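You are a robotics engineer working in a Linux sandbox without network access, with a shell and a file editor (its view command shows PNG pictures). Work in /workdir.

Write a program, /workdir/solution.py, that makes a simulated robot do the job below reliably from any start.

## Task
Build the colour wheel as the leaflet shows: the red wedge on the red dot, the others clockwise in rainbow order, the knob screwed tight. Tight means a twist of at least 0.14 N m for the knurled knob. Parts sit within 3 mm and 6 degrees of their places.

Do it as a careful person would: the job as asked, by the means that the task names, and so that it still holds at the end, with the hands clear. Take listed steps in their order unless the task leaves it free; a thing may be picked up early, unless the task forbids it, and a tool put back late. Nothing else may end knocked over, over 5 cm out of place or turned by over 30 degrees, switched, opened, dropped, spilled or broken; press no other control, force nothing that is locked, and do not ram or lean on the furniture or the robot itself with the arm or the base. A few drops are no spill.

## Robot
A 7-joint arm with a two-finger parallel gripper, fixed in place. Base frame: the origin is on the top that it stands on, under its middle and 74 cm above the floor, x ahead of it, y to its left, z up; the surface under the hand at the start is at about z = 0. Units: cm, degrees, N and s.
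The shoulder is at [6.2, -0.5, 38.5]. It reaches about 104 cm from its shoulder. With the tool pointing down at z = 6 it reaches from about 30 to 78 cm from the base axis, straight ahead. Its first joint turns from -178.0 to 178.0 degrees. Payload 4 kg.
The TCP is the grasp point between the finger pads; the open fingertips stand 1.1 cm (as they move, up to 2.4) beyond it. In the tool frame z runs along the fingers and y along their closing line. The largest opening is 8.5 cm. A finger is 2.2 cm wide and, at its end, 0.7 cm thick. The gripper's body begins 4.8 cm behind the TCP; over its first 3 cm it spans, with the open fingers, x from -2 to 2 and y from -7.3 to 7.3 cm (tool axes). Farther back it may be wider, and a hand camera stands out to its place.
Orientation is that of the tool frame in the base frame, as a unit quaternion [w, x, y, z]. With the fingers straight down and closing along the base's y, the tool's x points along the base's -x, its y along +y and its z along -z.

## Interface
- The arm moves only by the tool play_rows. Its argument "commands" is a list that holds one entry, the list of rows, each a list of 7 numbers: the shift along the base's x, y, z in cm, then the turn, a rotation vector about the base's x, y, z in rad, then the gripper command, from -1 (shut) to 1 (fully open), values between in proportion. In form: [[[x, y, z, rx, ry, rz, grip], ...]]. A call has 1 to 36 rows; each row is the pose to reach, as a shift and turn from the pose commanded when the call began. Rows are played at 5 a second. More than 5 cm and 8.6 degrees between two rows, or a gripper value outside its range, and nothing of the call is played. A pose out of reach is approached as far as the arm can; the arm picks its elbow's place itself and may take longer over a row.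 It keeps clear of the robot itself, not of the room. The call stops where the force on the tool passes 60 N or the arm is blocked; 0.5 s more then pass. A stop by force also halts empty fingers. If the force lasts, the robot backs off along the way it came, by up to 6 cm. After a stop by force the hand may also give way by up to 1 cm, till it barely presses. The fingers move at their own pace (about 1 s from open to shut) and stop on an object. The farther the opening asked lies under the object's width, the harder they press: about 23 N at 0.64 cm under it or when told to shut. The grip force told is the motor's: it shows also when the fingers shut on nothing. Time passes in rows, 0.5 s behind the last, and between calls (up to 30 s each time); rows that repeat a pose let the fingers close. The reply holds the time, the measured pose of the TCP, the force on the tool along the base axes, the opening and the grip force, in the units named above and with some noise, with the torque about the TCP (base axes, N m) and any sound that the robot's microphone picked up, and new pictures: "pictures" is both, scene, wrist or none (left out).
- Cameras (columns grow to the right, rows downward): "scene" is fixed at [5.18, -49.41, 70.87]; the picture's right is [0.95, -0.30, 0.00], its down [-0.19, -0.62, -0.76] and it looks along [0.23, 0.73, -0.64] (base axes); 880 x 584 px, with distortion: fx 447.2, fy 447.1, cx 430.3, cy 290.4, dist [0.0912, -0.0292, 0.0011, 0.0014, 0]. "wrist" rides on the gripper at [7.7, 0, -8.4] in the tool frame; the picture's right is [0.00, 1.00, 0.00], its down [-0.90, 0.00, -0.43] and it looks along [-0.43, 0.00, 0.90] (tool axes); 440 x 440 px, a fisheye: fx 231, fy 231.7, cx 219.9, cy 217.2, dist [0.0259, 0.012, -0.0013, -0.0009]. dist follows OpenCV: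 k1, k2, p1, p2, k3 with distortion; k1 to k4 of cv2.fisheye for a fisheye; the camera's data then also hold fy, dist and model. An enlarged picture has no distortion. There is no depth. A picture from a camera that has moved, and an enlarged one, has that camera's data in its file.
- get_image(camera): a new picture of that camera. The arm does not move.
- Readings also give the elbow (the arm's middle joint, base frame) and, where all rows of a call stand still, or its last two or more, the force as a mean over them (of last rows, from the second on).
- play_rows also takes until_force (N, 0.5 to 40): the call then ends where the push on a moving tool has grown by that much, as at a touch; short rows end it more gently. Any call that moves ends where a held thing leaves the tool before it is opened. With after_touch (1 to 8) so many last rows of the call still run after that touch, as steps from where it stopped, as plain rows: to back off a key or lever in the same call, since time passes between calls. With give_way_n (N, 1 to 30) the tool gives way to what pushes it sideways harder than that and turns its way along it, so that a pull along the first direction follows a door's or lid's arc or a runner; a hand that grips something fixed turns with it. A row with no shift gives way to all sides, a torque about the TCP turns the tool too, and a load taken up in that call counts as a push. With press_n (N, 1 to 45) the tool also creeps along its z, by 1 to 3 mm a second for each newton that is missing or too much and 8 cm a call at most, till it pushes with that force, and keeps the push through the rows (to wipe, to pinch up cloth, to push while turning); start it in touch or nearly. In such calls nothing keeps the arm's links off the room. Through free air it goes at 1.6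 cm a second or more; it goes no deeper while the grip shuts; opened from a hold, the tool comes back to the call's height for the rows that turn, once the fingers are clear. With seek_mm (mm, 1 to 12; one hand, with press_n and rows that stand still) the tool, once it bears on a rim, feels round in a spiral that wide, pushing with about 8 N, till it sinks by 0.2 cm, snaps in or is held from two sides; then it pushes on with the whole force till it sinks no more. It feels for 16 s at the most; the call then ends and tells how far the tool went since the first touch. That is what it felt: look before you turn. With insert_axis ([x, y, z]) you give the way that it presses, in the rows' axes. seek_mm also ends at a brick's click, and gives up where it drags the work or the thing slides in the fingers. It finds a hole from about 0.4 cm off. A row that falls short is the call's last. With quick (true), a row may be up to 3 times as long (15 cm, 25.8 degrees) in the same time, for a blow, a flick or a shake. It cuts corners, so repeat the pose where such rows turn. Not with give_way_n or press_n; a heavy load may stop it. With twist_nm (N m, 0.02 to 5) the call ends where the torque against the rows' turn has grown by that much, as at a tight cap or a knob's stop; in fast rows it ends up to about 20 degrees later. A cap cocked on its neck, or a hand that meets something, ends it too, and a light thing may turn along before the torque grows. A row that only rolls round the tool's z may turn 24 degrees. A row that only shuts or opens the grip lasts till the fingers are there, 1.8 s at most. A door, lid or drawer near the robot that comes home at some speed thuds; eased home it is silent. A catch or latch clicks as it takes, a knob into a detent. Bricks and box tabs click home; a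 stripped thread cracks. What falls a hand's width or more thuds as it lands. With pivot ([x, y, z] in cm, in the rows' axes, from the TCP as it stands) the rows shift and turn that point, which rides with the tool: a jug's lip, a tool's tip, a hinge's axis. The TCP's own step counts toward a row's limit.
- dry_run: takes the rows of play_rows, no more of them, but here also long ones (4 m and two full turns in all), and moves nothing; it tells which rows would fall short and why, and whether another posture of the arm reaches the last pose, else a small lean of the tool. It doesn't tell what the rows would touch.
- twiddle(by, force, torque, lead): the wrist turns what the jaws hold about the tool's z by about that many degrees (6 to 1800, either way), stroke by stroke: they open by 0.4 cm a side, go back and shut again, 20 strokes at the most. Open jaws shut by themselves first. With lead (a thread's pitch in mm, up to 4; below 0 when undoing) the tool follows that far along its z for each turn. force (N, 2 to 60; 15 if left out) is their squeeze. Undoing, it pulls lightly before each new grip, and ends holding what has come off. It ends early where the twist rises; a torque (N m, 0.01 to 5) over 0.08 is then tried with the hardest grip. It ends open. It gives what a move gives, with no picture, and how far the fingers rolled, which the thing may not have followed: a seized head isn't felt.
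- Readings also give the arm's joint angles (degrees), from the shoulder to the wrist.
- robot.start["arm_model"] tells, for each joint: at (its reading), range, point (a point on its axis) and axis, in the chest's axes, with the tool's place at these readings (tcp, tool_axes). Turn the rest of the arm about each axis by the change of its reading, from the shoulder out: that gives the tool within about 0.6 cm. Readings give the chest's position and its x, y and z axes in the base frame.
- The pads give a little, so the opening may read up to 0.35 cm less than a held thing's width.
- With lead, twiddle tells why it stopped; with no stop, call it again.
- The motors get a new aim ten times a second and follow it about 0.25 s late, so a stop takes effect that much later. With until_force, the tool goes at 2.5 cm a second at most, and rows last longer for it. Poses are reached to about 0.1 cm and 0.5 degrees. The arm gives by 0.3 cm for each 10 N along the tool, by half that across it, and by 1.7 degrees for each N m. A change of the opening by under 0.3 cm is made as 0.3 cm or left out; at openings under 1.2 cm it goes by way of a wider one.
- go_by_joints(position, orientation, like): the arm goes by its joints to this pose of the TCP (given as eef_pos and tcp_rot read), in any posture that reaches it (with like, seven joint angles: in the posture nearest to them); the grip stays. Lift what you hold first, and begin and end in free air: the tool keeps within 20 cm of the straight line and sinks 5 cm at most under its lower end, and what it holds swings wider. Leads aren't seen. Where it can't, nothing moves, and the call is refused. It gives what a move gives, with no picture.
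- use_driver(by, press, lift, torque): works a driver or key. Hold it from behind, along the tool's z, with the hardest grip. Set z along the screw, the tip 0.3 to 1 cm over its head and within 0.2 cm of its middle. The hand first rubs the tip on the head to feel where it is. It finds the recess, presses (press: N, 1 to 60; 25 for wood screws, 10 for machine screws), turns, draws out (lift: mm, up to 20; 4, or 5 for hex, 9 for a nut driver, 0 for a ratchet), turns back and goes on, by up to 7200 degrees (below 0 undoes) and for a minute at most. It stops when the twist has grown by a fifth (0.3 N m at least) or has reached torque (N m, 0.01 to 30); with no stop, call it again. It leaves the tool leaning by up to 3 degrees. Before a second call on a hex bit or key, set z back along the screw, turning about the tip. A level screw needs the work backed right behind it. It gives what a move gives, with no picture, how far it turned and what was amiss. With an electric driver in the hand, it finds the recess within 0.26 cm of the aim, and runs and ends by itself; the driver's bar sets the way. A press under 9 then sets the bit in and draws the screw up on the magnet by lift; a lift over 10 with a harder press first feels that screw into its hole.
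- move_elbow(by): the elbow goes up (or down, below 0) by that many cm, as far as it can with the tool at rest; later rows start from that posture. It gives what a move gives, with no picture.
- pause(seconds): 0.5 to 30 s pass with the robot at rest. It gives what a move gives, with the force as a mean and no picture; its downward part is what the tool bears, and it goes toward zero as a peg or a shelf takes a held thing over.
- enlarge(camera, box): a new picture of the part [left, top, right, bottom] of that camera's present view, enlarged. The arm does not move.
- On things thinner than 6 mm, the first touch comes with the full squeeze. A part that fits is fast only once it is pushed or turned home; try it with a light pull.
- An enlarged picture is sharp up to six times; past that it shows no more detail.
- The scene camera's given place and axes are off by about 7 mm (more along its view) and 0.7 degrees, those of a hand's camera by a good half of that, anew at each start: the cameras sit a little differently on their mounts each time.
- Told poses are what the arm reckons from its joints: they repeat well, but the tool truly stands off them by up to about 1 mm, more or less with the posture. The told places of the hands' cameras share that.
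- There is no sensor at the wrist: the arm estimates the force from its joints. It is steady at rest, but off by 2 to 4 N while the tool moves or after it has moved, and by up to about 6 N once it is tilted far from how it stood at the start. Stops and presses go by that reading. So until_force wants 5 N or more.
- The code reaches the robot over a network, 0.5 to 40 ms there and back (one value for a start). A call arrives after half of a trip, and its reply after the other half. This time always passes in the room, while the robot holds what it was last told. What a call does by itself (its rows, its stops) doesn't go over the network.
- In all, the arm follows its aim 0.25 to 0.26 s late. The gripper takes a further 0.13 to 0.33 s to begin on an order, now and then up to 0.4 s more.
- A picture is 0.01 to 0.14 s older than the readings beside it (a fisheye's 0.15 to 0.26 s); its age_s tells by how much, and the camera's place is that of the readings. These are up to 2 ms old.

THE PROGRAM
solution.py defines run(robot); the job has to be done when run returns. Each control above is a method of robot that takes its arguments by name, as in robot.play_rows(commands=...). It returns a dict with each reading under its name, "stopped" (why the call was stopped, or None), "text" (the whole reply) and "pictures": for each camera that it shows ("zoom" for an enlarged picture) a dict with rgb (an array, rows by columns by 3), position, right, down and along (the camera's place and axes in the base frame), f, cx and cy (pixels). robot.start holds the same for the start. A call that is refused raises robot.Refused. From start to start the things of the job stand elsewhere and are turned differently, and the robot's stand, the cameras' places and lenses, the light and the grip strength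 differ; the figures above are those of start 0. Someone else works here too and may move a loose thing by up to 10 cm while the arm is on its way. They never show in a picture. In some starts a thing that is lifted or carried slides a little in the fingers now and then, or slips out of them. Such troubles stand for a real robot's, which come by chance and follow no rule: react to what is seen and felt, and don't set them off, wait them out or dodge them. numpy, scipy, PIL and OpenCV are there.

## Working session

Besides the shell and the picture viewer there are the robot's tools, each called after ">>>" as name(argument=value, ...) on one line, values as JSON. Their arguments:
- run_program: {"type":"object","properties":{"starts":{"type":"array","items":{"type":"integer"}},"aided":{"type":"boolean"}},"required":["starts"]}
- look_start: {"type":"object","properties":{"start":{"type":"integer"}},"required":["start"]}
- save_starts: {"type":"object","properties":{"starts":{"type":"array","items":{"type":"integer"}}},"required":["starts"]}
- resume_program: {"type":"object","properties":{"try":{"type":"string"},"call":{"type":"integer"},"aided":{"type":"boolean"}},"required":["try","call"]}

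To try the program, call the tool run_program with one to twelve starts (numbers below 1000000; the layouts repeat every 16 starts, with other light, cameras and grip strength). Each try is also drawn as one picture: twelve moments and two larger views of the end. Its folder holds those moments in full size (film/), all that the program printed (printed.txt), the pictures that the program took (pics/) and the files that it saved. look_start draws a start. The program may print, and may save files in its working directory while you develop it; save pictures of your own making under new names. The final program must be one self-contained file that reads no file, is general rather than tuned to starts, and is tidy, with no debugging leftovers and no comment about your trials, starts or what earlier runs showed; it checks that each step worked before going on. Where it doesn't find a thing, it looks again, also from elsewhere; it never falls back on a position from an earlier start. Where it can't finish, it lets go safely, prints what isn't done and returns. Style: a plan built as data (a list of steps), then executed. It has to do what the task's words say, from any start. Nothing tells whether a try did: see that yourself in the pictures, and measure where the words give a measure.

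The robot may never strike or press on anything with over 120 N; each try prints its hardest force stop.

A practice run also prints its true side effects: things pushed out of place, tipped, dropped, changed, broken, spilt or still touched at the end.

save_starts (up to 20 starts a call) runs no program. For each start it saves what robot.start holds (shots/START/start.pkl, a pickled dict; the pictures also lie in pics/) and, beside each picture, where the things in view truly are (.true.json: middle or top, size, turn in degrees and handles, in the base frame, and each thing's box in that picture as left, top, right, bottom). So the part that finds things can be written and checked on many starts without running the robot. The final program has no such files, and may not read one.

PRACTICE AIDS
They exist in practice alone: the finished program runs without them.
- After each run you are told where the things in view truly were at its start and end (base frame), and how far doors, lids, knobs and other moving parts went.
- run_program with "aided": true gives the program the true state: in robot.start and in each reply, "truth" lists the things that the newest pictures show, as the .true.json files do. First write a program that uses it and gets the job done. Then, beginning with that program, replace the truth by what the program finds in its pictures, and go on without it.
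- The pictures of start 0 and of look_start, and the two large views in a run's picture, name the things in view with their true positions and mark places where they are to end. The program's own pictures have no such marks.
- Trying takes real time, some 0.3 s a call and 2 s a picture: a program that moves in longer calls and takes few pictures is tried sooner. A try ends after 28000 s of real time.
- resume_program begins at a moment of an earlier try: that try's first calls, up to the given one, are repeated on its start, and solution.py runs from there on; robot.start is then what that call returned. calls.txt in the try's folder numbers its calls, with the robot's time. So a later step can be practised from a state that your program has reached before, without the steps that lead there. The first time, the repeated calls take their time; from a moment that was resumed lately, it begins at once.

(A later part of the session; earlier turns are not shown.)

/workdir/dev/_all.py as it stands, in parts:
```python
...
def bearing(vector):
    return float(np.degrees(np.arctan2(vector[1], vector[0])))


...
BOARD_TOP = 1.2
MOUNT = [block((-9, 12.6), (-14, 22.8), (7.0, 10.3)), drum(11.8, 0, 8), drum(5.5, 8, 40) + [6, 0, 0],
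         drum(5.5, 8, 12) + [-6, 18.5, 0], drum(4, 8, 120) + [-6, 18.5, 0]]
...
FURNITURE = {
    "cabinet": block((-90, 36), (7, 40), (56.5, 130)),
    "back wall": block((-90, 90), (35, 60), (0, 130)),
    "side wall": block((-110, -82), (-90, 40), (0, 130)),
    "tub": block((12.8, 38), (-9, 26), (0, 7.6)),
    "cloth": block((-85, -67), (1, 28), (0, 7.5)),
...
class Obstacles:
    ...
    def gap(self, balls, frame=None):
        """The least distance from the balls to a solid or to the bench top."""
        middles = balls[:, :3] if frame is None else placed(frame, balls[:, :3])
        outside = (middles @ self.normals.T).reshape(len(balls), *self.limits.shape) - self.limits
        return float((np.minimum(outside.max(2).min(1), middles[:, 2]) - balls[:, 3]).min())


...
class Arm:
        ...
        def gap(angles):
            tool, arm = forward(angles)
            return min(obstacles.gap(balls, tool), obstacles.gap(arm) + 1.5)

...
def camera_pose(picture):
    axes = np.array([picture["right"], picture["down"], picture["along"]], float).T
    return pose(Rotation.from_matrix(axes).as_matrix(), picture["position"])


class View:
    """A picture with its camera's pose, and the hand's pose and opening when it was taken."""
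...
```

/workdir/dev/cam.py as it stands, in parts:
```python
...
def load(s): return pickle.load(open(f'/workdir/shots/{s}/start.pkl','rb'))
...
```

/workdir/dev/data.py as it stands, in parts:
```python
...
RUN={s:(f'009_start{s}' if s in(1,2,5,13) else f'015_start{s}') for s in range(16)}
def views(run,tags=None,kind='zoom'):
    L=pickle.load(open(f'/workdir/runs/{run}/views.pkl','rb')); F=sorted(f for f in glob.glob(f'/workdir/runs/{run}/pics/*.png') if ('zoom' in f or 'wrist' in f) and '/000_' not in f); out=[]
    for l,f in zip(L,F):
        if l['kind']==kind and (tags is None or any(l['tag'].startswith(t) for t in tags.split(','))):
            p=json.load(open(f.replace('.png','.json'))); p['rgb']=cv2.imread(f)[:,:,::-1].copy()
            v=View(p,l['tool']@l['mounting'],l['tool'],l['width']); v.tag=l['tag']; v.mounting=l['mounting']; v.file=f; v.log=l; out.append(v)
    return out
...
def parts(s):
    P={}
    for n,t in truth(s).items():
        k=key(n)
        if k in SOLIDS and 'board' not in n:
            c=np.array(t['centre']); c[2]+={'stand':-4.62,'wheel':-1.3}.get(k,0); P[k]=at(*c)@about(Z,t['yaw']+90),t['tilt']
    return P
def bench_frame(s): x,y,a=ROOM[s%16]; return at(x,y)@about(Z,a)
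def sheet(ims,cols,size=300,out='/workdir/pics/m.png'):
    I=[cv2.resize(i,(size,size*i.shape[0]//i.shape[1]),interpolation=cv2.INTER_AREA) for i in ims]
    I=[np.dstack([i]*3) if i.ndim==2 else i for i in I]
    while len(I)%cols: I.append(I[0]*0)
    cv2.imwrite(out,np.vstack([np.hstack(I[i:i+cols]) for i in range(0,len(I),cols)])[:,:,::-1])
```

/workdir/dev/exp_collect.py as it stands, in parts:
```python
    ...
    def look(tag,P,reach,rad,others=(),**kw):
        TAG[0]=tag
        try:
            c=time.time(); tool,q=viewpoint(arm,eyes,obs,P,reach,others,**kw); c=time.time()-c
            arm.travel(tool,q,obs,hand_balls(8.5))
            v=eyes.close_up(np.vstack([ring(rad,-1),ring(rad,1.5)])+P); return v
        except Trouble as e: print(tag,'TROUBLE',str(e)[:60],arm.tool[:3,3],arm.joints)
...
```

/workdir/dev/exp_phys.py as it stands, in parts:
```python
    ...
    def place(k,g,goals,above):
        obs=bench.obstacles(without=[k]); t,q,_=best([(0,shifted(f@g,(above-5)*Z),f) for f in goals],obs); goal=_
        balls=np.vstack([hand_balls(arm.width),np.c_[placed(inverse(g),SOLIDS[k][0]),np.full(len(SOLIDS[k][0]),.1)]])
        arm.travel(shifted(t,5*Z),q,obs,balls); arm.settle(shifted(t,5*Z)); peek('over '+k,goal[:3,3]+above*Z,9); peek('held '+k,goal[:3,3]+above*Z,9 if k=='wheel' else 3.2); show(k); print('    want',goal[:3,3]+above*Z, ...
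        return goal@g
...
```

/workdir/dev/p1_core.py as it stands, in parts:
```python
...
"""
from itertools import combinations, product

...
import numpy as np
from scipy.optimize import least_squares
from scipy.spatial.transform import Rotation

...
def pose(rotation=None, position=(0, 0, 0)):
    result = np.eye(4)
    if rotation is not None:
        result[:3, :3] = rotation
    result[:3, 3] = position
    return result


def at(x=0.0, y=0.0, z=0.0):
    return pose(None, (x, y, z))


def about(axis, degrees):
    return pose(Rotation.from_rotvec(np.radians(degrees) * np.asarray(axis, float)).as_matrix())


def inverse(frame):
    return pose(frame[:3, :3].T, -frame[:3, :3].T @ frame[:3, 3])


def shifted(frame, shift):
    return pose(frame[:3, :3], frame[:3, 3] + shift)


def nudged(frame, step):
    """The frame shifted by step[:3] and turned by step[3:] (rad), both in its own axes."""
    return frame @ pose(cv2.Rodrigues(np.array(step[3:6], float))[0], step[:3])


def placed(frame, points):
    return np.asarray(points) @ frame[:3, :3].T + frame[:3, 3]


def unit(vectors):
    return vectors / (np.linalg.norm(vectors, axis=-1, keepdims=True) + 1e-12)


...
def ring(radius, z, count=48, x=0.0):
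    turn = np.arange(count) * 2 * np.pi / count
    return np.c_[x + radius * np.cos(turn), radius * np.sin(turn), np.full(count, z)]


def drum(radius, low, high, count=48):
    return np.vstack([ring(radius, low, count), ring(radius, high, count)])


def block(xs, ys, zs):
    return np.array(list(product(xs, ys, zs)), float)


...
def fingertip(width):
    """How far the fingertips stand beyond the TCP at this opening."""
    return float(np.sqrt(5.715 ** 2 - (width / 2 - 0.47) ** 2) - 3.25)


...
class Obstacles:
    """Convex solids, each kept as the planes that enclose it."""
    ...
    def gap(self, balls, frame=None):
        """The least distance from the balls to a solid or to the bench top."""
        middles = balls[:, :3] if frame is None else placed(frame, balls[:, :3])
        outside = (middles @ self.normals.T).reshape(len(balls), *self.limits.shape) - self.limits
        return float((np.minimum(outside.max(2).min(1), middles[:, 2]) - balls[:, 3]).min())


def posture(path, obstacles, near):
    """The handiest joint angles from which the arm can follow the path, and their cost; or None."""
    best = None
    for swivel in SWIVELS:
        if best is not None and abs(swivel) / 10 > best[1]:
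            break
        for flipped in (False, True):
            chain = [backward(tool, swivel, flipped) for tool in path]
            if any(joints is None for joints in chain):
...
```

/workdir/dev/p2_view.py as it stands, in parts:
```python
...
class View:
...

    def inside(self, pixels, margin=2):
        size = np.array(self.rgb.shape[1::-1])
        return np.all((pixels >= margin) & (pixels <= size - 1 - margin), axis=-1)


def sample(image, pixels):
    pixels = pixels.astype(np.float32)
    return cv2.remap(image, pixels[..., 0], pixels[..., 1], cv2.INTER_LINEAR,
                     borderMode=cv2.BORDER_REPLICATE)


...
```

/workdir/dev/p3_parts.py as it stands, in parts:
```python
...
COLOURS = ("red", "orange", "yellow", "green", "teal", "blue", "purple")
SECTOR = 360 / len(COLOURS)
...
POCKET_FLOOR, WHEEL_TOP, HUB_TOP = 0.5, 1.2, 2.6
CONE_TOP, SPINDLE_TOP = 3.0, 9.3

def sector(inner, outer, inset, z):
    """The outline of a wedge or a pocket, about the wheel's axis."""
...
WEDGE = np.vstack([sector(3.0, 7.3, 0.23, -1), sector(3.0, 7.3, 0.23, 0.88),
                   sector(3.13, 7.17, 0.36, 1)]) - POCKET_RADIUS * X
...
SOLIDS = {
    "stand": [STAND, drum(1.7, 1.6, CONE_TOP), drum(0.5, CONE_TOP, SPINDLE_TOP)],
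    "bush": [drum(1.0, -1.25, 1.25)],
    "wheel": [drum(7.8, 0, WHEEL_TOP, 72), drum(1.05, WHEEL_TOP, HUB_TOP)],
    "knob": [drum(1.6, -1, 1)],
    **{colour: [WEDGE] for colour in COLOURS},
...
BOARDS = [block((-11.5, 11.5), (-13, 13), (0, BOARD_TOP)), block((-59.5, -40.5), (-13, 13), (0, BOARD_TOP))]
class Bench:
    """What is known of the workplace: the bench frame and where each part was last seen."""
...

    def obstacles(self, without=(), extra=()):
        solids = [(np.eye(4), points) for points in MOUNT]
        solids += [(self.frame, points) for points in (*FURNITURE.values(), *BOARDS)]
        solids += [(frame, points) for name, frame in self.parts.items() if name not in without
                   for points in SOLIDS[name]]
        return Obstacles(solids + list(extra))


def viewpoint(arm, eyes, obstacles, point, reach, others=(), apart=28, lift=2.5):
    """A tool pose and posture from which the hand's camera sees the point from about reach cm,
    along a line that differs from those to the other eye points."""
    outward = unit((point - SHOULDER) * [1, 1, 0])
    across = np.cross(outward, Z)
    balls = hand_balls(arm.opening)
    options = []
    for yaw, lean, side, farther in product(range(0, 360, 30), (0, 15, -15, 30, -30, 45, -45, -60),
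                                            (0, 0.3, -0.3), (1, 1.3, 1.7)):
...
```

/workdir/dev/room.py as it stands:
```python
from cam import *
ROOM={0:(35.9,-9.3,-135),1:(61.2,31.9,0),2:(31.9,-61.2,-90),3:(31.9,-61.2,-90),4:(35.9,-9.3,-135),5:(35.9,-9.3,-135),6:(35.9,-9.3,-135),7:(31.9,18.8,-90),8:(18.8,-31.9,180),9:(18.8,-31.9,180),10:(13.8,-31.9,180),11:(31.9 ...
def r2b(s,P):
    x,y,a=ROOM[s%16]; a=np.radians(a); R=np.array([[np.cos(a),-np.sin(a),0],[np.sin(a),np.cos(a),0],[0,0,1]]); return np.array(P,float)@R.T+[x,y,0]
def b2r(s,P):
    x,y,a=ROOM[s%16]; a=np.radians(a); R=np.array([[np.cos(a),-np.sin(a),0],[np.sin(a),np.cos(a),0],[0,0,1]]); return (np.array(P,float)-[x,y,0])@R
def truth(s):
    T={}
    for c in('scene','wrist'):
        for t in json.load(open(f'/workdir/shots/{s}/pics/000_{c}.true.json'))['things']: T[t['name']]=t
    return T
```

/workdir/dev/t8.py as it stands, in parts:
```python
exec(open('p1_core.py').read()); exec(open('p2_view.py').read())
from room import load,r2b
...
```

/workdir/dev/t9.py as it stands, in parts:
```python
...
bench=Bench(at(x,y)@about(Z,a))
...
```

```bash
cd /workdir/dev; python3 - <<'E'
s=open('p1_core.py').read()
s=s.replace('''        return float((np.minimum(outside.max(2).min(1), middles[:, 2]) - balls[:, 3]).min())
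''','''        return float((np.minimum(outside.max(2).min(1), middles[:, 2]) - balls[:, 3]).min())

    def hide(self, points, eye, margin=0.0):
        """For each point, whether a solid grown by the margin lies between it and the eye."""
        start = (points @ self.normals.T).reshape(len(points), *self.limits.shape) - self.limits - margin
        end = (self.normals @ eye).reshape(self.limits.shape) - self.limits - margin
        share = start / np.where(start == end, 1e-9, start - end)
        enter = np.where(start > 0, np.where(end > 0, np.inf, share), 0).max(2)
        leave = np.where((start <= 0) & (end > 0), share, 1).min(2)
        return (enter < leave).any(1)
''')
open('p1_core.py','w').write(s)
s=open('p3_parts.py').read()
s=s.replace('''    "knob": [drum(1.6, -1, 1)],''','''    "knob": [drum(1.6, -0.5, 1), drum(0.9, -1, -0.5)],''')
open('p3_parts.py','w').write(s)
E
cat > p4_fit.py <<'E'


# ---------------------------------------------------------------- fitting shapes to pictures

def lathe(*profile, count=48):
    return [ring(radius, z, count) for radius, z in profile]


def loft_edges(outlines):
    """The edges of a surface through the outlines: ends, normals of both faces, and sharpness."""
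    corners = np.array(outlines)
    ahead = np.roll(corners, -1, axis=1)
    faces = unit(np.cross(ahead[:-1] - corners[:-1], corners[1:] - corners[:-1]))
    cap = np.broadcast_to(Z, corners[:1].shape)
    below = np.concatenate([-cap if len(faces) else cap, faces])
    above = np.concatenate([faces, cap])
    sharp = (below * above).sum(-1) < 0.94
    sharp[[0, -1]] = True
    behind = np.roll(faces, 1, axis=1)
    level = corners, ahead, below, above, sharp[..., None]
    upright = corners[:-1], corners[1:], behind, faces, ((behind * faces).sum(-1) < 0.8)[..., None]
    return np.vstack([np.concatenate(kind, -1).reshape(-1, 13) for kind in (level, upright)])


class Shape:
    """Points along the edges that a thing can show in a picture."""

    def __init__(self, solids, spacing, *surfaces):
        self.solids = Obstacles([(np.eye(4), points) for points in solids])
        edges = np.vstack([loft_edges(outlines) for outlines in surfaces])
        counts = np.ceil(np.linalg.norm(edges[:, 3:6] - edges[:, :3], axis=1) / spacing).astype(int)
        shares = np.concatenate([(np.arange(count) + 0.5) / count for count in counts])[:, None]
        edges = np.repeat(edges, counts, axis=0)
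        self.points = edges[:, :3] * (1 - shares) + edges[:, 3:6] * shares
        self.tangents = unit(edges[:, 3:6] - edges[:, :3])
        self.faces = edges[:, 6:12].reshape(-1, 2, 3)
        self.sharp = edges[:, 12] > 0

    def visible(self, frame, view, screens=None, most=400):
        """The edge points that the view shows, their pixels and the edges' normals in the picture."""
        eye = placed(inverse(frame), view.eye)
        facing = (self.faces * (eye - self.points)[:, None]).sum(2) > 0
        index = np.flatnonzero((facing[:, 0] != facing[:, 1]) | (self.sharp & facing[:, 0]))
        index = index[::len(index) // most + 1]
        index = index[~self.solids.hide(self.points[index], eye, -0.07)]
        if screens is not None:
            index = index[~screens.hide(placed(frame, self.points[index]), view.eye, 0.08)]
        points = self.points[index]
        pixels = view.pixels(placed(frame, points))
        along = unit(view.pixels(placed(frame, points + 0.01 * self.tangents[index])) - pixels)
        inside = view.inside(pixels, 4)
        return points[inside], pixels[inside], along[inside, ::-1] * [1, -1]


WEDGE_SHAPE = Shape([WEDGE], 0.2, WEDGE.reshape(3, -1, 3))
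SHAPES = {
    "stand": Shape(SOLIDS["stand"], 0.3,
                   lathe((6.5, 0), (6.5, 1.2), (6.1, 1.6), count=120),
                   lathe((1.7, 1.6), (1.2, CONE_TOP), count=24),
                   lathe((0.4, CONE_TOP), (0.4, SPINDLE_TOP), count=24)),
    "bush": Shape(SOLIDS["bush"], 0.15, lathe((0.55, -1.25), (1, -1.25), (1, 1.25), (0.55, 1.25))),
    "wheel": Shape(SOLIDS["wheel"], 0.35,
                   lathe((7.8, 0), (7.8, WHEEL_TOP), count=150),
                   lathe((1.05, WHEEL_TOP), (1.05, HUB_TOP), (0.435, HUB_TOP), count=24),
                   [ring(0.5, WHEEL_TOP, 16, 2.03)],
                   *[[placed(about(Z, SECTOR * pocket), sector(2.92, 7.38, 0.15, WHEEL_TOP))]
                     for pocket in range(len(COLOURS))]),
    "knob": Shape(SOLIDS["knob"], 0.15,
                  lathe((0.45, -1), (0.9, -1), (0.9, -0.5), count=32),
                  lathe((1.57, -0.5), (1.57, 1), (0.45, 1))),
    **{colour: WEDGE_SHAPE for colour in COLOURS},
}


def hand_solids(tool, width):
    """The fingers and the gripper's body, as far as they can hide things from the hand's camera."""
    half, tip = width / 2, fingertip(width)
    finger = [block((-1.15, 1.15), (half - 0.05, half + 0.8), (tip - 3.9, tip)),
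              block((-1.4, 1.4), (half + 0.3, half + 1.5), (tip - 5, tip - 1)),
              np.vstack([block((-2, 2), (half - 0.4, half + 3.2), (tip - 4.2,)), block((-2, 2), (0, 7.3), (-8,))])]
    solids = finger + [points * [1, -1, 1] for points in finger] + [block((-3.8, 3.8), (-4, 4), (-12, -4.8))]
    return [(tool, points) for points in solids]


def find_edges(view, pixels, normals, reach):
    """Along each normal, the offset of the clearest edge within reach, and how clear it is (0 to 1)."""
    offsets = np.arange(-reach - 5, reach + 5.1, 0.5)
    line = pixels[:, None] + offsets[:, None] * normals[:, None]
    along = normals[:, None, ::-1] * [1, -1]
    colours = sum(sample(view.smooth, line + aside * along) for aside in (-2, 0, 2)) / 3
    slope = np.linalg.norm(colours[:, 2:] - colours[:, :-2], axis=2)
    offsets = offsets[1:-1]
    peaks = (slope >= np.roll(slope, 1, 1)) & (slope >= np.roll(slope, -1, 1)) & (np.abs(offsets) <= reach)
    clear = np.maximum(slope - np.percentile(slope, 25, axis=1, keepdims=True) - 0.5, 0) * peaks
    clear /= clear + 0.03 * (colours.mean((1, 2))[:, None] + 40)
    best = np.clip((clear * np.exp(-0.3 * (offsets / reach) ** 2)).argmax(1), 1, len(offsets) - 2)
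    rows = np.arange(len(best))
    before, top, after = slope[rows, best - 1], slope[rows, best], slope[rows, best + 1]
    between = np.clip((before - after) / np.minimum(before - 2 * top + after, -1e-9), -1, 1) / 4
    return offsets[best] + between, clear[rows, best]


def refine(shape, frame, views, spread, others=(), axes=None, reaches=(0.3, 0.15, 0.06, 0, 0), remount=None):
    """Moves the shape onto the edges in the views. Gives its pose and the share of its edges that match.

    spread is how far the pose may be off, in cm and degrees, along and about the given axes. With
    remount, the same for the hand's camera, whose correction is then given as well.
    """
    pivot = pose(None if axes is None else axes[:3, :3], frame[:3, 3])
    local = inverse(pivot) @ frame
    sigma = np.array([*spread, *(remount or ())], float)
    sigma.reshape(-1, 2, 3)[:, 1] *= np.pi / 180
    screens = [Obstacles([*hand_solids(view.tool, view.width), *others]) for view in views]
    state = np.zeros(len(sigma))

    def misfit(state, matches):
        moved = nudged(pivot, state) @ local
        cameras = [nudged(view.camera, state[6:]) if remount else view.camera for view in views]
        return np.concatenate([((view.pixels(placed(moved, points), camera) - found) * normals).sum(1)
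                               for view, camera, (points, found, normals) in zip(views, cameras, matches)])

    for reach in reaches:
        moved, matches, clearness, slack = nudged(pivot, state) @ local, [], [], []
        for view, screen in zip(views, screens):
            seen = view.corrected(state[6:]) if remount else view
            points, pixels, normals = shape.visible(moved, seen, screen)
            scale = view.scale(moved[:3, 3])
            within = max(2.5, 0.035 * scale, reach * scale)
            offsets, clear = find_edges(view, pixels, normals, within) if len(points) else np.zeros((2, 0))
            matches.append((points, pixels + offsets[:, None] * normals, normals))
            clearness.append(clear)
            slack.append(np.full(len(clear), within / 4))
        clearness, slack = np.concatenate(clearness), np.concatenate(slack)
        if len(clearness) < 20:
            return (frame, 0.0, np.zeros(6)) if remount else (frame, 0.0)
        for _ in range(3):
            errors = misfit(state, matches)
            slopes = np.array([misfit(state + step, matches) - errors for step in np.eye(len(state)) * 1e-4]) * 1e4
            weights = clearness / (slack ** 2 + errors ** 2) / 10
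            state -= np.linalg.solve(slopes * weights @ slopes.T + np.diag(sigma ** -2),
                                     slopes @ (weights * errors) + state / sigma ** 2)
    match = float(np.mean(clearness / (1 + (misfit(state, matches) / slack / 1.5) ** 4)))
    frame = nudged(pivot, state) @ local
    return (frame, match, state[6:]) if remount else (frame, match)


def edge_maps(view, tolerance):
    """For eight edge directions, how clear an edge runs within tolerance px of each place; and their scale."""
    scale = min(1.0, 2 / tolerance)
    small = cv2.resize(view.smooth, None, fx=scale, fy=scale, interpolation=cv2.INTER_AREA)
    right, down = cv2.Sobel(small, -1, 1, 0) / 8, cv2.Sobel(small, -1, 0, 1) / 8
    light = cv2.blur(small.mean(2), (9, 9)) + 40
    maps = []
    for cos, sin, _ in ring(1, 0, 16)[:8]:
        slope = np.linalg.norm(cos * right + sin * down, axis=2)
        slope = slope - 1.2 * np.linalg.norm(cos * down - sin * right, axis=2) - 0.5 * cv2.blur(slope, (7, 7))
        clear = np.maximum(slope, 0) / (np.maximum(slope, 0) + 0.025 * light)
        maps.append(cv2.GaussianBlur(cv2.dilate(clear.astype(np.float32), np.ones((3, 3))), (0, 0), 1))
    return np.array(maps), scale


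def search(shape, frames, shifts, step, views, spread, others=(), axes=None, keep=5):
    """Tries each pose with each shift, refines the likeliest ones and gives the best with its match."""
    middle = frames[0][:3, 3]
    scores = np.zeros((len(frames), len(shifts)))
    for view in views:
        maps, scale = edge_maps(view, step * view.scale(middle) / 2)
        moves = np.rint((view.pixels(middle + shifts) - view.pixels(middle)) * scale).astype(int)
        pad = int(min(np.abs(moves).max(), 300)) + 1
        maps = np.pad(maps, ((0, 0), (pad, pad), (pad, pad)))
        moves = np.clip(moves, -pad, pad) @ [1, maps.shape[2]]
        for row, frame in zip(scores, frames):
            _, pixels, normals = shape.visible(frame, view, most=90)
            spots = ((pixels + 0.5) * scale).astype(int) + pad
            ways = np.rint(np.arctan2(normals[:, 1], normals[:, 0]) * 8 / np.pi).astype(int) % 8
            index = np.ravel_multi_index((ways, spots[:, 1], spots[:, 0]), maps.shape)
            row += maps.ravel()[index + moves[:, None]].sum(1) / (len(index) + 10)
    guesses = [shifted(frames[row], shifts[scores[row].argmax()]) for row in np.argsort(-scores.max(1))[:keep]]
    return max((refine(shape, guess, views, spread, others, axes) for guess in guesses), key=lambda fit: fit[1])
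E
python3 - <<'E'
s=open('/workdir/dev/p2_view.py').read()
s=s.replace('''    def inside(self, pixels''','''    def scale(self, point):
        """Pixels per cm at this point."""
        return float(self.focal[0] / max(1.0, (point - self.eye) @ self.camera[:3, 2]))

    def corrected(self, step):
        view = copy(self)
        view.camera = nudged(self.camera, step)
        view.eye = view.camera[:3, 3]
        return view

    def inside(self, pixels''')
open('/workdir/dev/p2_view.py','w').write(s)
s=open('/workdir/dev/p1_core.py').read()
s=s.replace("from itertools import","from copy import copy\nfrom itertools import").replace("from scipy.optimize import least_squares\n","")
open('/workdir/dev/p1_core.py','w').write(s)
E
cat >> data.py <<'E'
def draw(v,items,k=2):
    o=cv2.resize(v.rgb,None,fx=k,fy=k,interpolation=cv2.INTER_CUBIC)
    for shape,f in items:
        for q in shape.visible(f,v,Obstacles(hand_solids(v.tool,v.width)))[1]: cv2.circle(o,(int(k*(q[0]+.5)),int(k*(q[1]+.5))),1,(0,255,0),-1)
    return o
REM=(.25,.25,.35,.45,.45,.45)
E
cat > t12.py <<'E'
from data import *
CAL={}; O=[]
for s in range(16):
    P=parts(s); V=views(RUN[s],'stand'); f=P['stand'][0].copy(); f[2,3]=0
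    if s==11: f=at(31,46.1)
    t=time.time(); f0=f
    f,m,c=refine(SHAPES['stand'],f,V,(1,1,.03,.1,.1,.01),reaches=(.8,.5,.3,.15,0,0),remount=REM)
    CAL[s]=c; print(s,round(m,2),f[:3,3]-f0[:3,3],c[:3],np.degrees(c[3:]),round(time.time()-t,1))
    if s<2: O+=[draw(v.corrected(c),[(SHAPES['stand'],f)]) for v in V]
pickle.dump(CAL,open('cal.pkl','wb')); sheet(O[:3],3,620)
E
python3 t12.py
```

```text
0 0.62 [-0.01  0.02 -0.01] [ 0.17  0.38 -1.15] [0.07 0.17 0.27] 0.1
1 0.45 [ 0.   -0.02  0.  ] [-0.19  0.25  0.28] [ 0.26 -0.11 -0.15] 0.1
2 0.58 [-0.08  0.02 -0.  ] [ 0.05 -0.11 -0.18] [ 0.32  0.23 -0.32] 0.1
3 0.62 [ 0.   -0.04  0.  ] [ 0.14 -0.12 -0.1 ] [ 0.06 -0.4   0.33] 0.1
4 0.56 [-0.02 -0.04 -0.  ] [0.08 0.25 0.08] [-0.    0.29  0.04] 0.1
5 0.61 [-0.06 -0.09  0.  ] [ 0.14 -0.25  0.14] [ 0.44  0.55 -0.51] 0.1
6 0.64 [ 0.01  0.12 -0.  ] [ 0.21  0.1  -0.07] [ 0.29 -0.08  0.06] 0.1
7 0.63 [-0.05 -0.04 -0.  ] [-0.11  0.22 -0.42] [ 0.36  0.38 -0.5 ] 0.1
8 0.63 [ 0.08 -0.06 -0.  ] [-0.03  0.02 -0.16] [ 0.16  0.04 -0.06] 0.1
9 0.62 [ 0.02 -0.02  0.  ] [-0.06 -0.14 -0.04] [ 0.13  0.75 -0.67] 0.1
10 0.61 [ 0.01  0.04 -0.  ] [0.21 0.31 0.06] [ 0.17 -0.53  0.18] 0.1
11 0.61 [ 0.09 -0.08 -0.  ] [ 0.16  0.11 -0.19] [ 0.06 -0.04  0.16] 0.1
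12 0.55 [-0.03 -0.08  0.  ] [-0.08 -0.06 -0.03] [ 0.18  0.34 -0.56] 0.1
13 0.36 [ 0.13 -0.02  0.  ] [-0.31 -0.39  0.07] [ 0.23 -0.61  0.25] 0.1
14 0.65 [-0.05  0.01  0.  ] [-0.02 -0.24  0.23] [0.49 0.04 0.28] 0.1
15 0.65 [-0.07  0.03  0.01] [-0.02  0.43 -0.56] [-0.32  0.13  0.01] 0.1
```

View /workdir/pics/m.png

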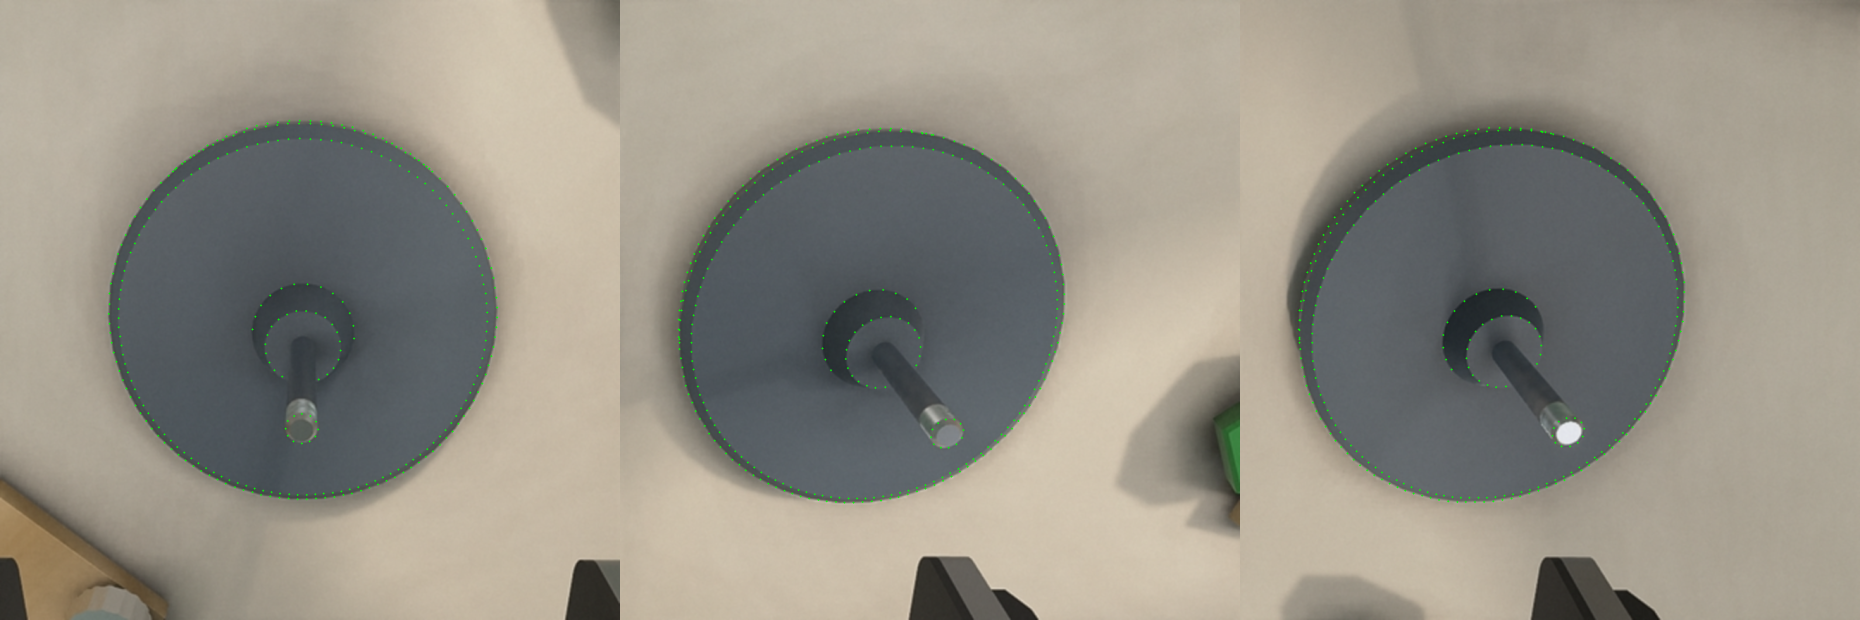

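```bash
cd /workdir/dev; sed -i 's/drum(0.5, CONE_TOP, SPINDLE_TOP)/drum(0.4, CONE_TOP, SPINDLE_TOP)/' p3_parts.py
cat > dims.py <<'E'
from data import *
def joint(sets,basis,names,prior=.1,rounds=3):
    """sets: list of (shape,frame,views,spread,remount|None); basis(points)->(N,3,K)"""
    K=len(names); H=np.eye(K)/prior**2; g=np.zeros(K); res=[]
    for shape,f,V,spread,rem in sets:
        sig=np.array([*spread,*(rem or [1e-4]*6)],float); sig.reshape(-1,2,3)[:,1]*=np.pi/180; piv=pose(None,f[:3,3]); loc=inverse(piv)@f; J=[];E=[];W=[]
        for v in V:
            p,u,n=shape.visible(f,v,Obstacles(hand_solids(v.tool,v.width)),most=1500)
            if not len(p): continue
            w=max(2.5,.05*v.scale(f[:3,3])); o,c=find_edges(v,u,n,w); Bs=basis(p)
            def m(x): return (v.pixels(placed(nudged(piv,x[:6])@loc,p+Bs@x[12:]),nudged(v.camera,x[6:12]))*n).sum(1)
            m0=m(np.zeros(12+K)); J.append(np.array([m(d)-m0 for d in np.eye(12+K)*1e-4]).T*1e4); E.append(o); W.append(c**2/((w/3)**2+o**2)/10)
        J,E,W=np.vstack(J),np.concatenate(E),np.concatenate(W); A=J.T*W@J; A[:12,:12]+=np.diag(sig**-2.); b=J.T@(W*E); res.append(np.median(abs(E)))
        S=np.linalg.solve(A[:12,:12],np.c_[A[:12,12:],b[:12]]); H+=A[12:,12:]-A[12:,:12]@S[:,:-1]; g+=b[12:]-A[12:,:12]@S[:,-1]
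    d=np.linalg.solve(H,g); sd=np.sqrt(np.diag(np.linalg.inv(H))); print('median px',np.mean(res).round(2),' '.join(f'{n}:{a:+.3f}({b:.3f})' for n,a,b in zip(names,d,sd)))
def rings(*R):
    names=[f'{k}{r},{z}' for r,z in R for k in 'rz']
    def basis(p):
        r=np.hypot(p[:,0],p[:,1]); B=np.zeros((len(p),3,2*len(R))); rad=unit(p*[1,1,0])
        for i,(a,z) in enumerate(R):
            on=(abs(r-a)<.02)&(abs(p[:,2]-z)<.002); B[on,:,2*i]=rad[on]; B[on,2,2*i+1]=1
            for j,(a2,z2) in enumerate(R):
                if abs(i-j)==1 and abs(z2-z)>.01:
                    t=(p[:,2]-z)/(z2-z); side=(t>.01)&(t<.99)&(abs(r-(a+t*(a2-a)))<.02); B[side,:,2*i]=rad[side]*(1-t[side,None])
        return B
    return basis,names
E
cat > t12.py <<'E'
from dims import *
CAL={}; S=[]; REM=(.25,.25,.6,.45,.45,.45)
for s in range(16):
    P=parts(s); V=views(RUN[s],'stand'); f=P['stand'][0].copy(); f[2,3]=0
    if s==11: f=at(31,46.1)
    f0=f
    f,m,c=refine(SHAPES['stand'],f,V,(1,1,.03,.1,.1,.01),reaches=(.8,.5,.3,.15,0,0),remount=REM)
    CAL[s]=c; print(s,round(m,2),f[:2,3]-f0[:2,3],c[:3],np.degrees(c[3:]))
    S.append((SHAPES['stand'],f,[v.corrected(c) for v in V],(1,1,.03,.1,.1,.01),REM))
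pickle.dump(CAL,open('cal.pkl','wb'))
joint(S,*rings((6.5,0),(6.5,1.2),(6.1,1.6),(1.7,1.6),(1.2,3.0),(.4,3.0),(.4,9.3)),prior=.05)
E
python3 t12.py | tail -5; python3 - <<'E'
import cv2,glob,numpy as np
F=['/workdir/runs/011_start7/pics/023_zoom.png']+sorted(glob.glob('/workdir/runs/012_start14/pics/*_zoom.png'))[-6:]
cv2.imwrite('/workdir/pics/m.png',np.hstack([cv2.imread(f) for f in (F[0],F[2],F[4],F[5],F[6])]))
E
```

```text
12 0.56 [-0.03 -0.08] [-0.12 -0.05 -0.02] [ 0.21  0.4  -0.54]
13 0.32 [ 0.09 -0.01] [-0.4  -0.33  0.03] [ 0.39 -0.53  0.5 ]
14 0.65 [-0.05  0.01] [-0.02 -0.24  0.23] [0.5  0.03 0.27]
15 0.65 [-0.06  0.03] [-0.04  0.45 -0.57] [-0.3   0.18  0.02]
median px 0.37 r6.5,0:-0.020(0.006) z6.5,0:-0.014(0.037) r6.5,1.2:-0.002(0.005) z6.5,1.2:-0.039(0.021) r6.1,1.6:-0.007(0.004) z6.1,1.6:+0.029(0.021) r1.7,1.6:+0.006(0.007) z1.7,1.6:-0.004(0.030) r1.2,3.0:+0.001(0.005) z1.2,3.0:+0.063(0.025) r0.4,3.0:-0.006(0.006) z0.4,3.0:+0.038(0.033) r0.4,9.3:-0.002(0.004) z0.4,9.3:-0.030(0.024)
```

View /workdir/pics/m.png

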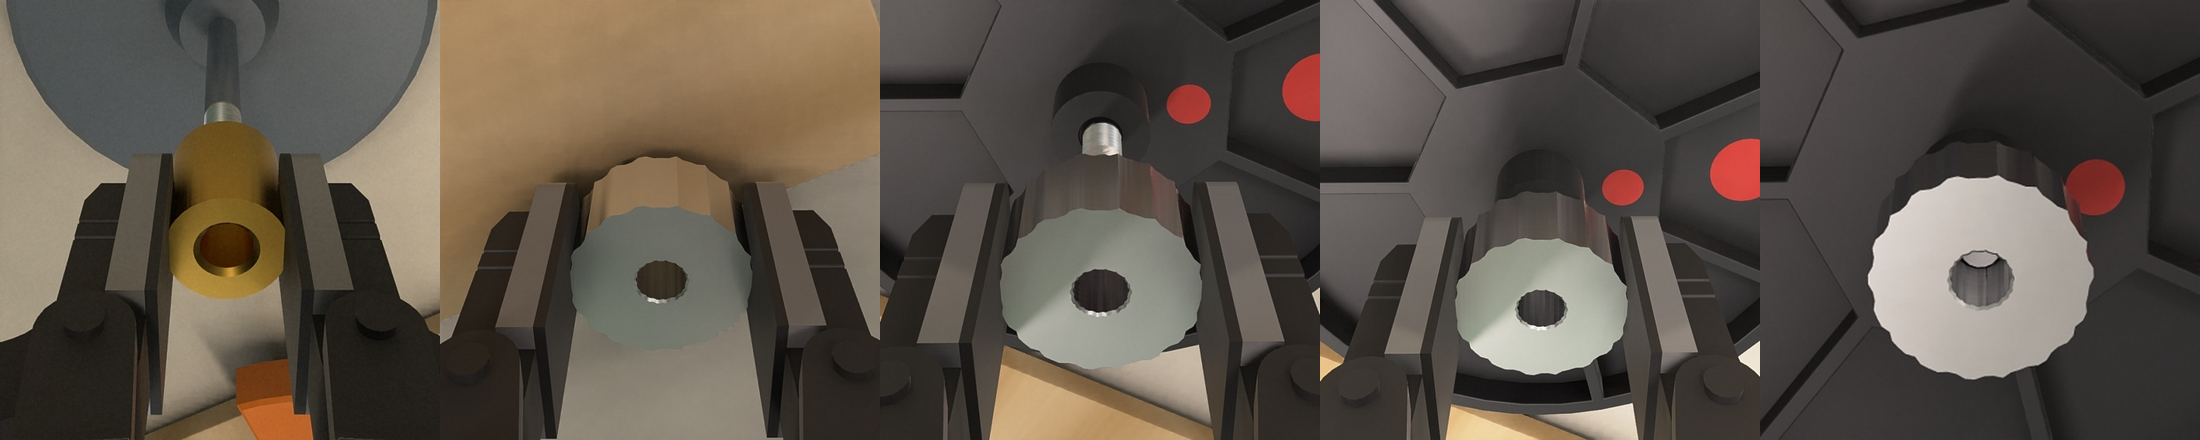

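```bash
cd /workdir/dev; python3 - <<'E'
s=open('p4_fit.py').read()
s=s.replace("def __init__(self, solids, spacing, *surfaces):\n","def __init__(self, solids, spacing, *surfaces, roughness=0.035):\n        self.roughness = roughness\n")
s=s.replace("within = max(2.5, 0.035 * scale, reach * scale)","within = max(2.5, shape.roughness * scale, reach * scale)")
s=s.replace("lathe((1.57, -0.5), (1.57, 1), (0.45, 1))),","lathe((1.56, -0.5), (1.56, 1), (0.5, 1)), roughness=0.1),")
open('p4_fit.py','w').write(s)
s=open('p3_parts.py').read()
s=s.replace("CONE_TOP, SPINDLE_TOP = 3.0, 9.3","CONE_TOP, SPINDLE_TOP = 3.05, 9.3")
open('p3_parts.py','w').write(s)
E
cat > p5_spot.py <<'E'


# ---------------------------------------------------------------- spotting things

# Hue, its half width (degrees) and the least saturation, in the plane of logarithmic colour ratios.
TINTS = {"red": (34, 15, 0.4), "orange": (61, 11, 0.55), "yellow": (85, 10, 0.6), "green": (150, 28, 0.22),
         "teal": (207, 23, 0.25), "blue": (257, 24, 0.28), "purple": (320, 30, 0.17),
         "bush": (79, 14, 0.52), "wood": (70, 16, 0.25)}
CELL = 0.2


def hues(colours):
    red, green, blue = np.moveaxis(np.log(colours + 8), -1, 0)
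    across, up = (red - green) / np.sqrt(2), (red + green - 2 * blue) / np.sqrt(6)
    return np.degrees(np.arctan2(up, across)), np.hypot(across, up)


def tinted(colours, name):
    """How well each colour fits the thing, from 0 to 1."""
    hue, saturation = hues(colours)
    middle, width, least = TINTS[name]
    off = np.abs((hue - middle + 180) % 360 - 180)
    return np.clip((width - off) / 4 + 0.5, 0, 1) * np.clip((saturation - least) / 0.06 + 0.5, 0, 1)


def from_above(view, middle, half, z, cell=CELL):
    """The view laid onto a level square: its points, their colours, and which of them it shows."""
    steps = np.arange(-half, half + cell / 2, cell)
    points = np.dstack([*np.meshgrid(middle[0] + steps, middle[1] + steps), np.full((len(steps),) * 2, z)])
    pixels = view.pixels(points)
    shown = view.inside(pixels) & ((points - view.eye) @ view.camera[:3, 2] > 1)
    return points, sample(view.smooth, np.clip(pixels, -1, 2000)), shown


def band_mean(values, shown, inner, outer):
    """The mean of the shown values between two distances (cm) from each place."""
    size = int(outer / CELL) + 1
    off = np.hypot(*np.mgrid[-size:size + 1, -size:size + 1]) * CELL
    kernel = ((off >= inner) & (off <= outer)).astype(np.float32)
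    total, count = (cv2.filter2D(image.astype(np.float32), -1, kernel, borderType=cv2.BORDER_CONSTANT)
                    for image in (values * shown, shown))
    return total / np.maximum(count, 0.6 * kernel.sum())


def presence(name, colours, shown):
    """How much each place of a view from above looks like the part; about 0.2 and more is worth a look."""
    if name in COLOURS:
        tint = tinted(colours, name)
        return band_mean(tint, shown, 0, 2.0) - band_mean(tint, shown, 4.5, 5.5)
    if name == "bush":
        tint = tinted(colours, name)
        return band_mean(tint, shown, 0, 1.1) - 2 * band_mean(tint, shown, 2.2, 2.8)
    light = colours.mean(2) + 20
    if name == "knob":
        ground = cv2.medianBlur(colours.astype(np.uint8), 41).astype(np.float32)
        odd = np.linalg.norm(colours - ground, axis=2) / (ground.mean(2) + 20)
        odd = np.minimum(3 * odd, 1) * (hues(colours)[1] < TINTS["wood"][2]) * (light > 0.55 * ground.mean(2) + 20)
        return band_mean(odd, shown, 0, 1.6) - band_mean(odd, shown, 3, 4)
    radius = SOLIDS[name][0][:, 0].max()
    dark = (light < 0.78 * np.percentile(light[shown], 70)) & (hues(colours)[1] < 0.2)
    return band_mean(dark, shown, radius - 2, radius - 0.4) - band_mean(dark, shown, radius + 0.5, radius + 1.5)


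def spot(name, views, middle, bench, z=None, half=24):
    """The places about the middle where the part may be, the likeliest first."""
    z = {"stand": 1.2, "wheel": 2.2}.get(name, 2.4) if z is None else z
    found = []
    for view in views:
        points, colours, shown = from_above(view, middle, half, z)
        screens = Obstacles(hand_solids(view.tool, view.width) + bench.fixtures())
        coarse = screens.hide(points[::6, ::6].reshape(-1, 3), view.eye, 0.3).reshape(points[::6, ::6].shape[:2])
        shown &= cv2.resize(coarse.astype(np.uint8), shown.shape, interpolation=cv2.INTER_NEAREST) == 0
        if not shown.any():
            continue
        likeness = presence(name, colours, shown)
        peaks = (likeness == cv2.dilate(likeness, np.ones((21, 21)))) & (likeness > 0.12)
        for patch in range(1, (patches := cv2.connectedComponents(peaks.astype(np.uint8)))[0]):
            here = patches[1] == patch
            found.append((likeness[here].max(), points[here].mean(0)))
    places = []
    while found:
        first = max(found, key=lambda peak: peak[0])[1]
        near = [peak for peak in found if np.linalg.norm(peak[1] - first) < 2.5]
        found = [peak for peak in found if np.linalg.norm(peak[1] - first) >= 2.5]
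        places.append((sum(peak[0] for peak in near), np.mean([peak[1] for peak in near], axis=0)))
    places.sort(key=lambda place: -place[0])
    return [(strength, place) for strength, place in places if not bench.taken(place, name)]


def find_bench(views):
    """The bench frame from the two boards in wide views, and how well they were seen (0 to 1)."""
    cell, half, size = 1.0, 130, 66
    wood, vivid, seen = np.zeros((3, 2 * half + 1, 2 * half + 1), np.float32)
    for view in views:
        _, colours, shown = from_above(view, (0, 0), half, BOARD_TOP, cell)
        shown &= colours.max(2) > 45
        wood += shown * tinted(colours, "wood") * (hues(colours)[1] < 0.55)
        vivid += shown * np.max([tinted(colours, name) for name in COLOURS], axis=0)
        seen += shown
    wood, vivid, bare = (image / np.maximum(seen, 1) for image in (wood, vivid, np.maximum(seen - wood - vivid, 0)))
    offsets = np.dstack([*np.meshgrid(*[np.arange(-size, size + 1) * cell] * 2), np.zeros((2 * size + 1,) * 2)])
    places = np.dstack(np.meshgrid(*[np.arange(-half, half + 1) * cell] * 2))
    best = None
    for yaw in range(0, 360, 3):
        local = placed(about(Z, -yaw), offsets)[..., :2]
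        first, second = ((np.abs(local - (board.max(0) + board.min(0))[:2] / 2) - np.ptp(board, axis=0)[:2] / 2).max(2)
                         for board in BOARDS)
        outside = np.minimum(first, second)
        kernels = (outside < 0) - 1.0 * ((outside > 0) & (outside < 4)), 1.0 * (first < 0), -0.25 * (outside < 0)
        score = sum(cv2.filter2D(image, -1, kernel.astype(np.float32), borderType=cv2.BORDER_CONSTANT)
                    for image, kernel in zip((wood, vivid, bare), kernels)) / (outside < 0).sum()
        score *= places @ about(Z, yaw)[:2, 1] > -10
        if best is None or score.max() > best[1]:
            best = at(*places.reshape(-1, 2)[score.argmax()]) @ about(Z, yaw), float(score.max())
    return best
E
python3 - <<'E'
s=open('/workdir/dev/p3_parts.py').read()
a=s.index("    def obstacles(self"); b=s.index("def viewpoint")
s=s[:a]+'''    def fixtures(self):
        return [(np.eye(4), points) for points in MOUNT] + [(self.frame, points) for points in FURNITURE.values()]

    def solids(self, without=()):
        return [(frame, points) for name, frame in self.parts.items() if name not in without
                for points in SOLIDS[name]]

    def obstacles(self, without=()):
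        boards = [(self.frame, points) for points in BOARDS]
        return Obstacles(self.fixtures() + boards + self.solids(without))

    def taken(self, point, name):
        """Whether another part is known to be at this point."""
        return Obstacles(self.fixtures() + self.solids([name])).gap(np.array([[*point, 0]])) < 0.3


'''+s[b:]
open('/workdir/dev/p3_parts.py','w').write(s)
E
cat > t13.py <<'E'
from data import *
CAL=pickle.load(open('cal.pkl','rb'))
for s in range(16):
    st=load(s); V=[View(p,camera_pose(p)) for p in st['pictures'].values()]; t=time.time()
    f,sc=find_bench(V); d=inverse(bench_frame(s))@f; sc1=find_bench(V[:1])[1]
    print(s,round(sc,2),round(sc1,2),d[:2,3],round(bearing(d[:3,0])),round(time.time()-t,1),end=' | ')
    b=Bench(bench_frame(s)); P=parts(s); out=[]
    for names,tag,mid in((COLOURS,'wedges',(0,0,0)),(('stand',),'stand',(-26,0,0)),(('wheel','bush','knob'),'left',(-52,-4,0))):
        W=[v.corrected(CAL[s]) for v in views(RUN[s],tag)][:2]
        for n in names:
            c=spot(n,W,placed(b.frame,mid),b); e=[np.linalg.norm((p-P[n][0][:3,3])[:2]) for _,p in c]
            if not c or e[0]>1 or n in('knob','bush') or (len(c)>1 and c[1][0]>.4*c[0][0]): out.append((n,[(round(float(a),2),round(float(x),1)) for (a,_),x in zip(c[:2],e)]))
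            b.parts[n]=P[n][0]
    print(out,round(time.time()-t,1))
E
python3 t13.py
```

```text
0 0.5 0.65 [0.42 0.57] 3 2.6 | [('bush', [(1.55, 0.2)]), ('knob', [(0.79, 39.7), (0.77, 0.4)])] 3.9
1 0.63 0.6 [-0.2  0.1] 0 2.7 | [('bush', [(1.05, 0.8)]), ('knob', [(1.7, 0.3), (0.69, 19.0)])] 3.9
2 0.7 0.72 [-0.2  0.1] 0 2.6 | [('bush', [(1.66, 0.3)]), ('knob', [(1.88, 0.2), (0.68, 23.8)])] 3.8
3 0.57 0.65 [-0.2  0.1] 0 2.7 | [('bush', [(1.65, 0.7)]), ('knob', [(1.27, 0.6), (0.84, 28.1)])] 3.9
4 0.55 0.5 [0.42 0.57] 0 2.7 | [('bush', [(1.51, 0.6)]), ('knob', [(0.8, 17.2), (0.77, 24.5)])] 3.8
5 0.62 0.65 [-0.99  0.57] 0 2.7 | [('bush', [(1.74, 0.4)]), ('knob', [(1.4, 0.1), (0.86, 15.7)])] 3.9
6 0.6 0.65 [0.42 1.98] 0 2.5 | [('bush', [(1.95, 0.3)]), ('knob', [(1.44, 0.2), (0.79, 37.6)])] 3.6
7 0.42 0.48 [0.8 0.1] 0 2.5 | [('bush', [(1.52, 0.3)]), ('knob', [(1.25, 0.3), (0.52, 34.7)])] 3.6
8 0.68 0.69 [-0.2  0.1] 0 2.6 | [('bush', [(1.53, 0.2)]), ('knob', [(1.28, 28.2), (1.21, 0.3)])] 3.7
9 0.71 0.68 [-0.2  0.1] 0 2.5 | [('bush', [(1.71, 0.5)]), ('knob', [(1.44, 0.3), (1.27, 25.1)])] 3.6
10 0.56 0.57 [0.8 3.1] 3 2.5 | [('bush', [(1.54, 0.2)]), ('knob', [(1.71, 0.2), (0.62, 7.1)])] 3.7
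11 0.75 0.75 [-0.2 -0.9] 0 2.5 | [('stand', [(1.77, 9.3), (0.2, 7.6)]), ('bush', [(1.59, 0.8)]), ('knob', [(1.13, 20.3), (1.09, 0.3)])] 3.7
12 0.66 0.66 [-0.28 -0.14] 0 2.5 | [('bush', [(1.69, 0.2)]), ('knob', [(1.18, 0.6), (0.82, 35.9)])] 3.6
13 0.59 0.52 [-1.2  0.1] 0 2.6 | [('bush', [(1.86, 0.5)]), ('knob', [(1.43, 0.8), (0.79, 16.6)])] 3.9
14 0.55 0.72 [-1.2 -0.9] 0 2.8 | [('bush', [(1.74, 0.4)]), ('knob', [(0.99, 0.5), (0.62, 18.0)])] 4.1
15 0.58 0.67 [ 0.42 -0.85] 0 2.8 | [('bush', [(1.51, 0.2)]), ('knob', [(1.49, 0.4), (0.69, 34.9)])] 4.0
```

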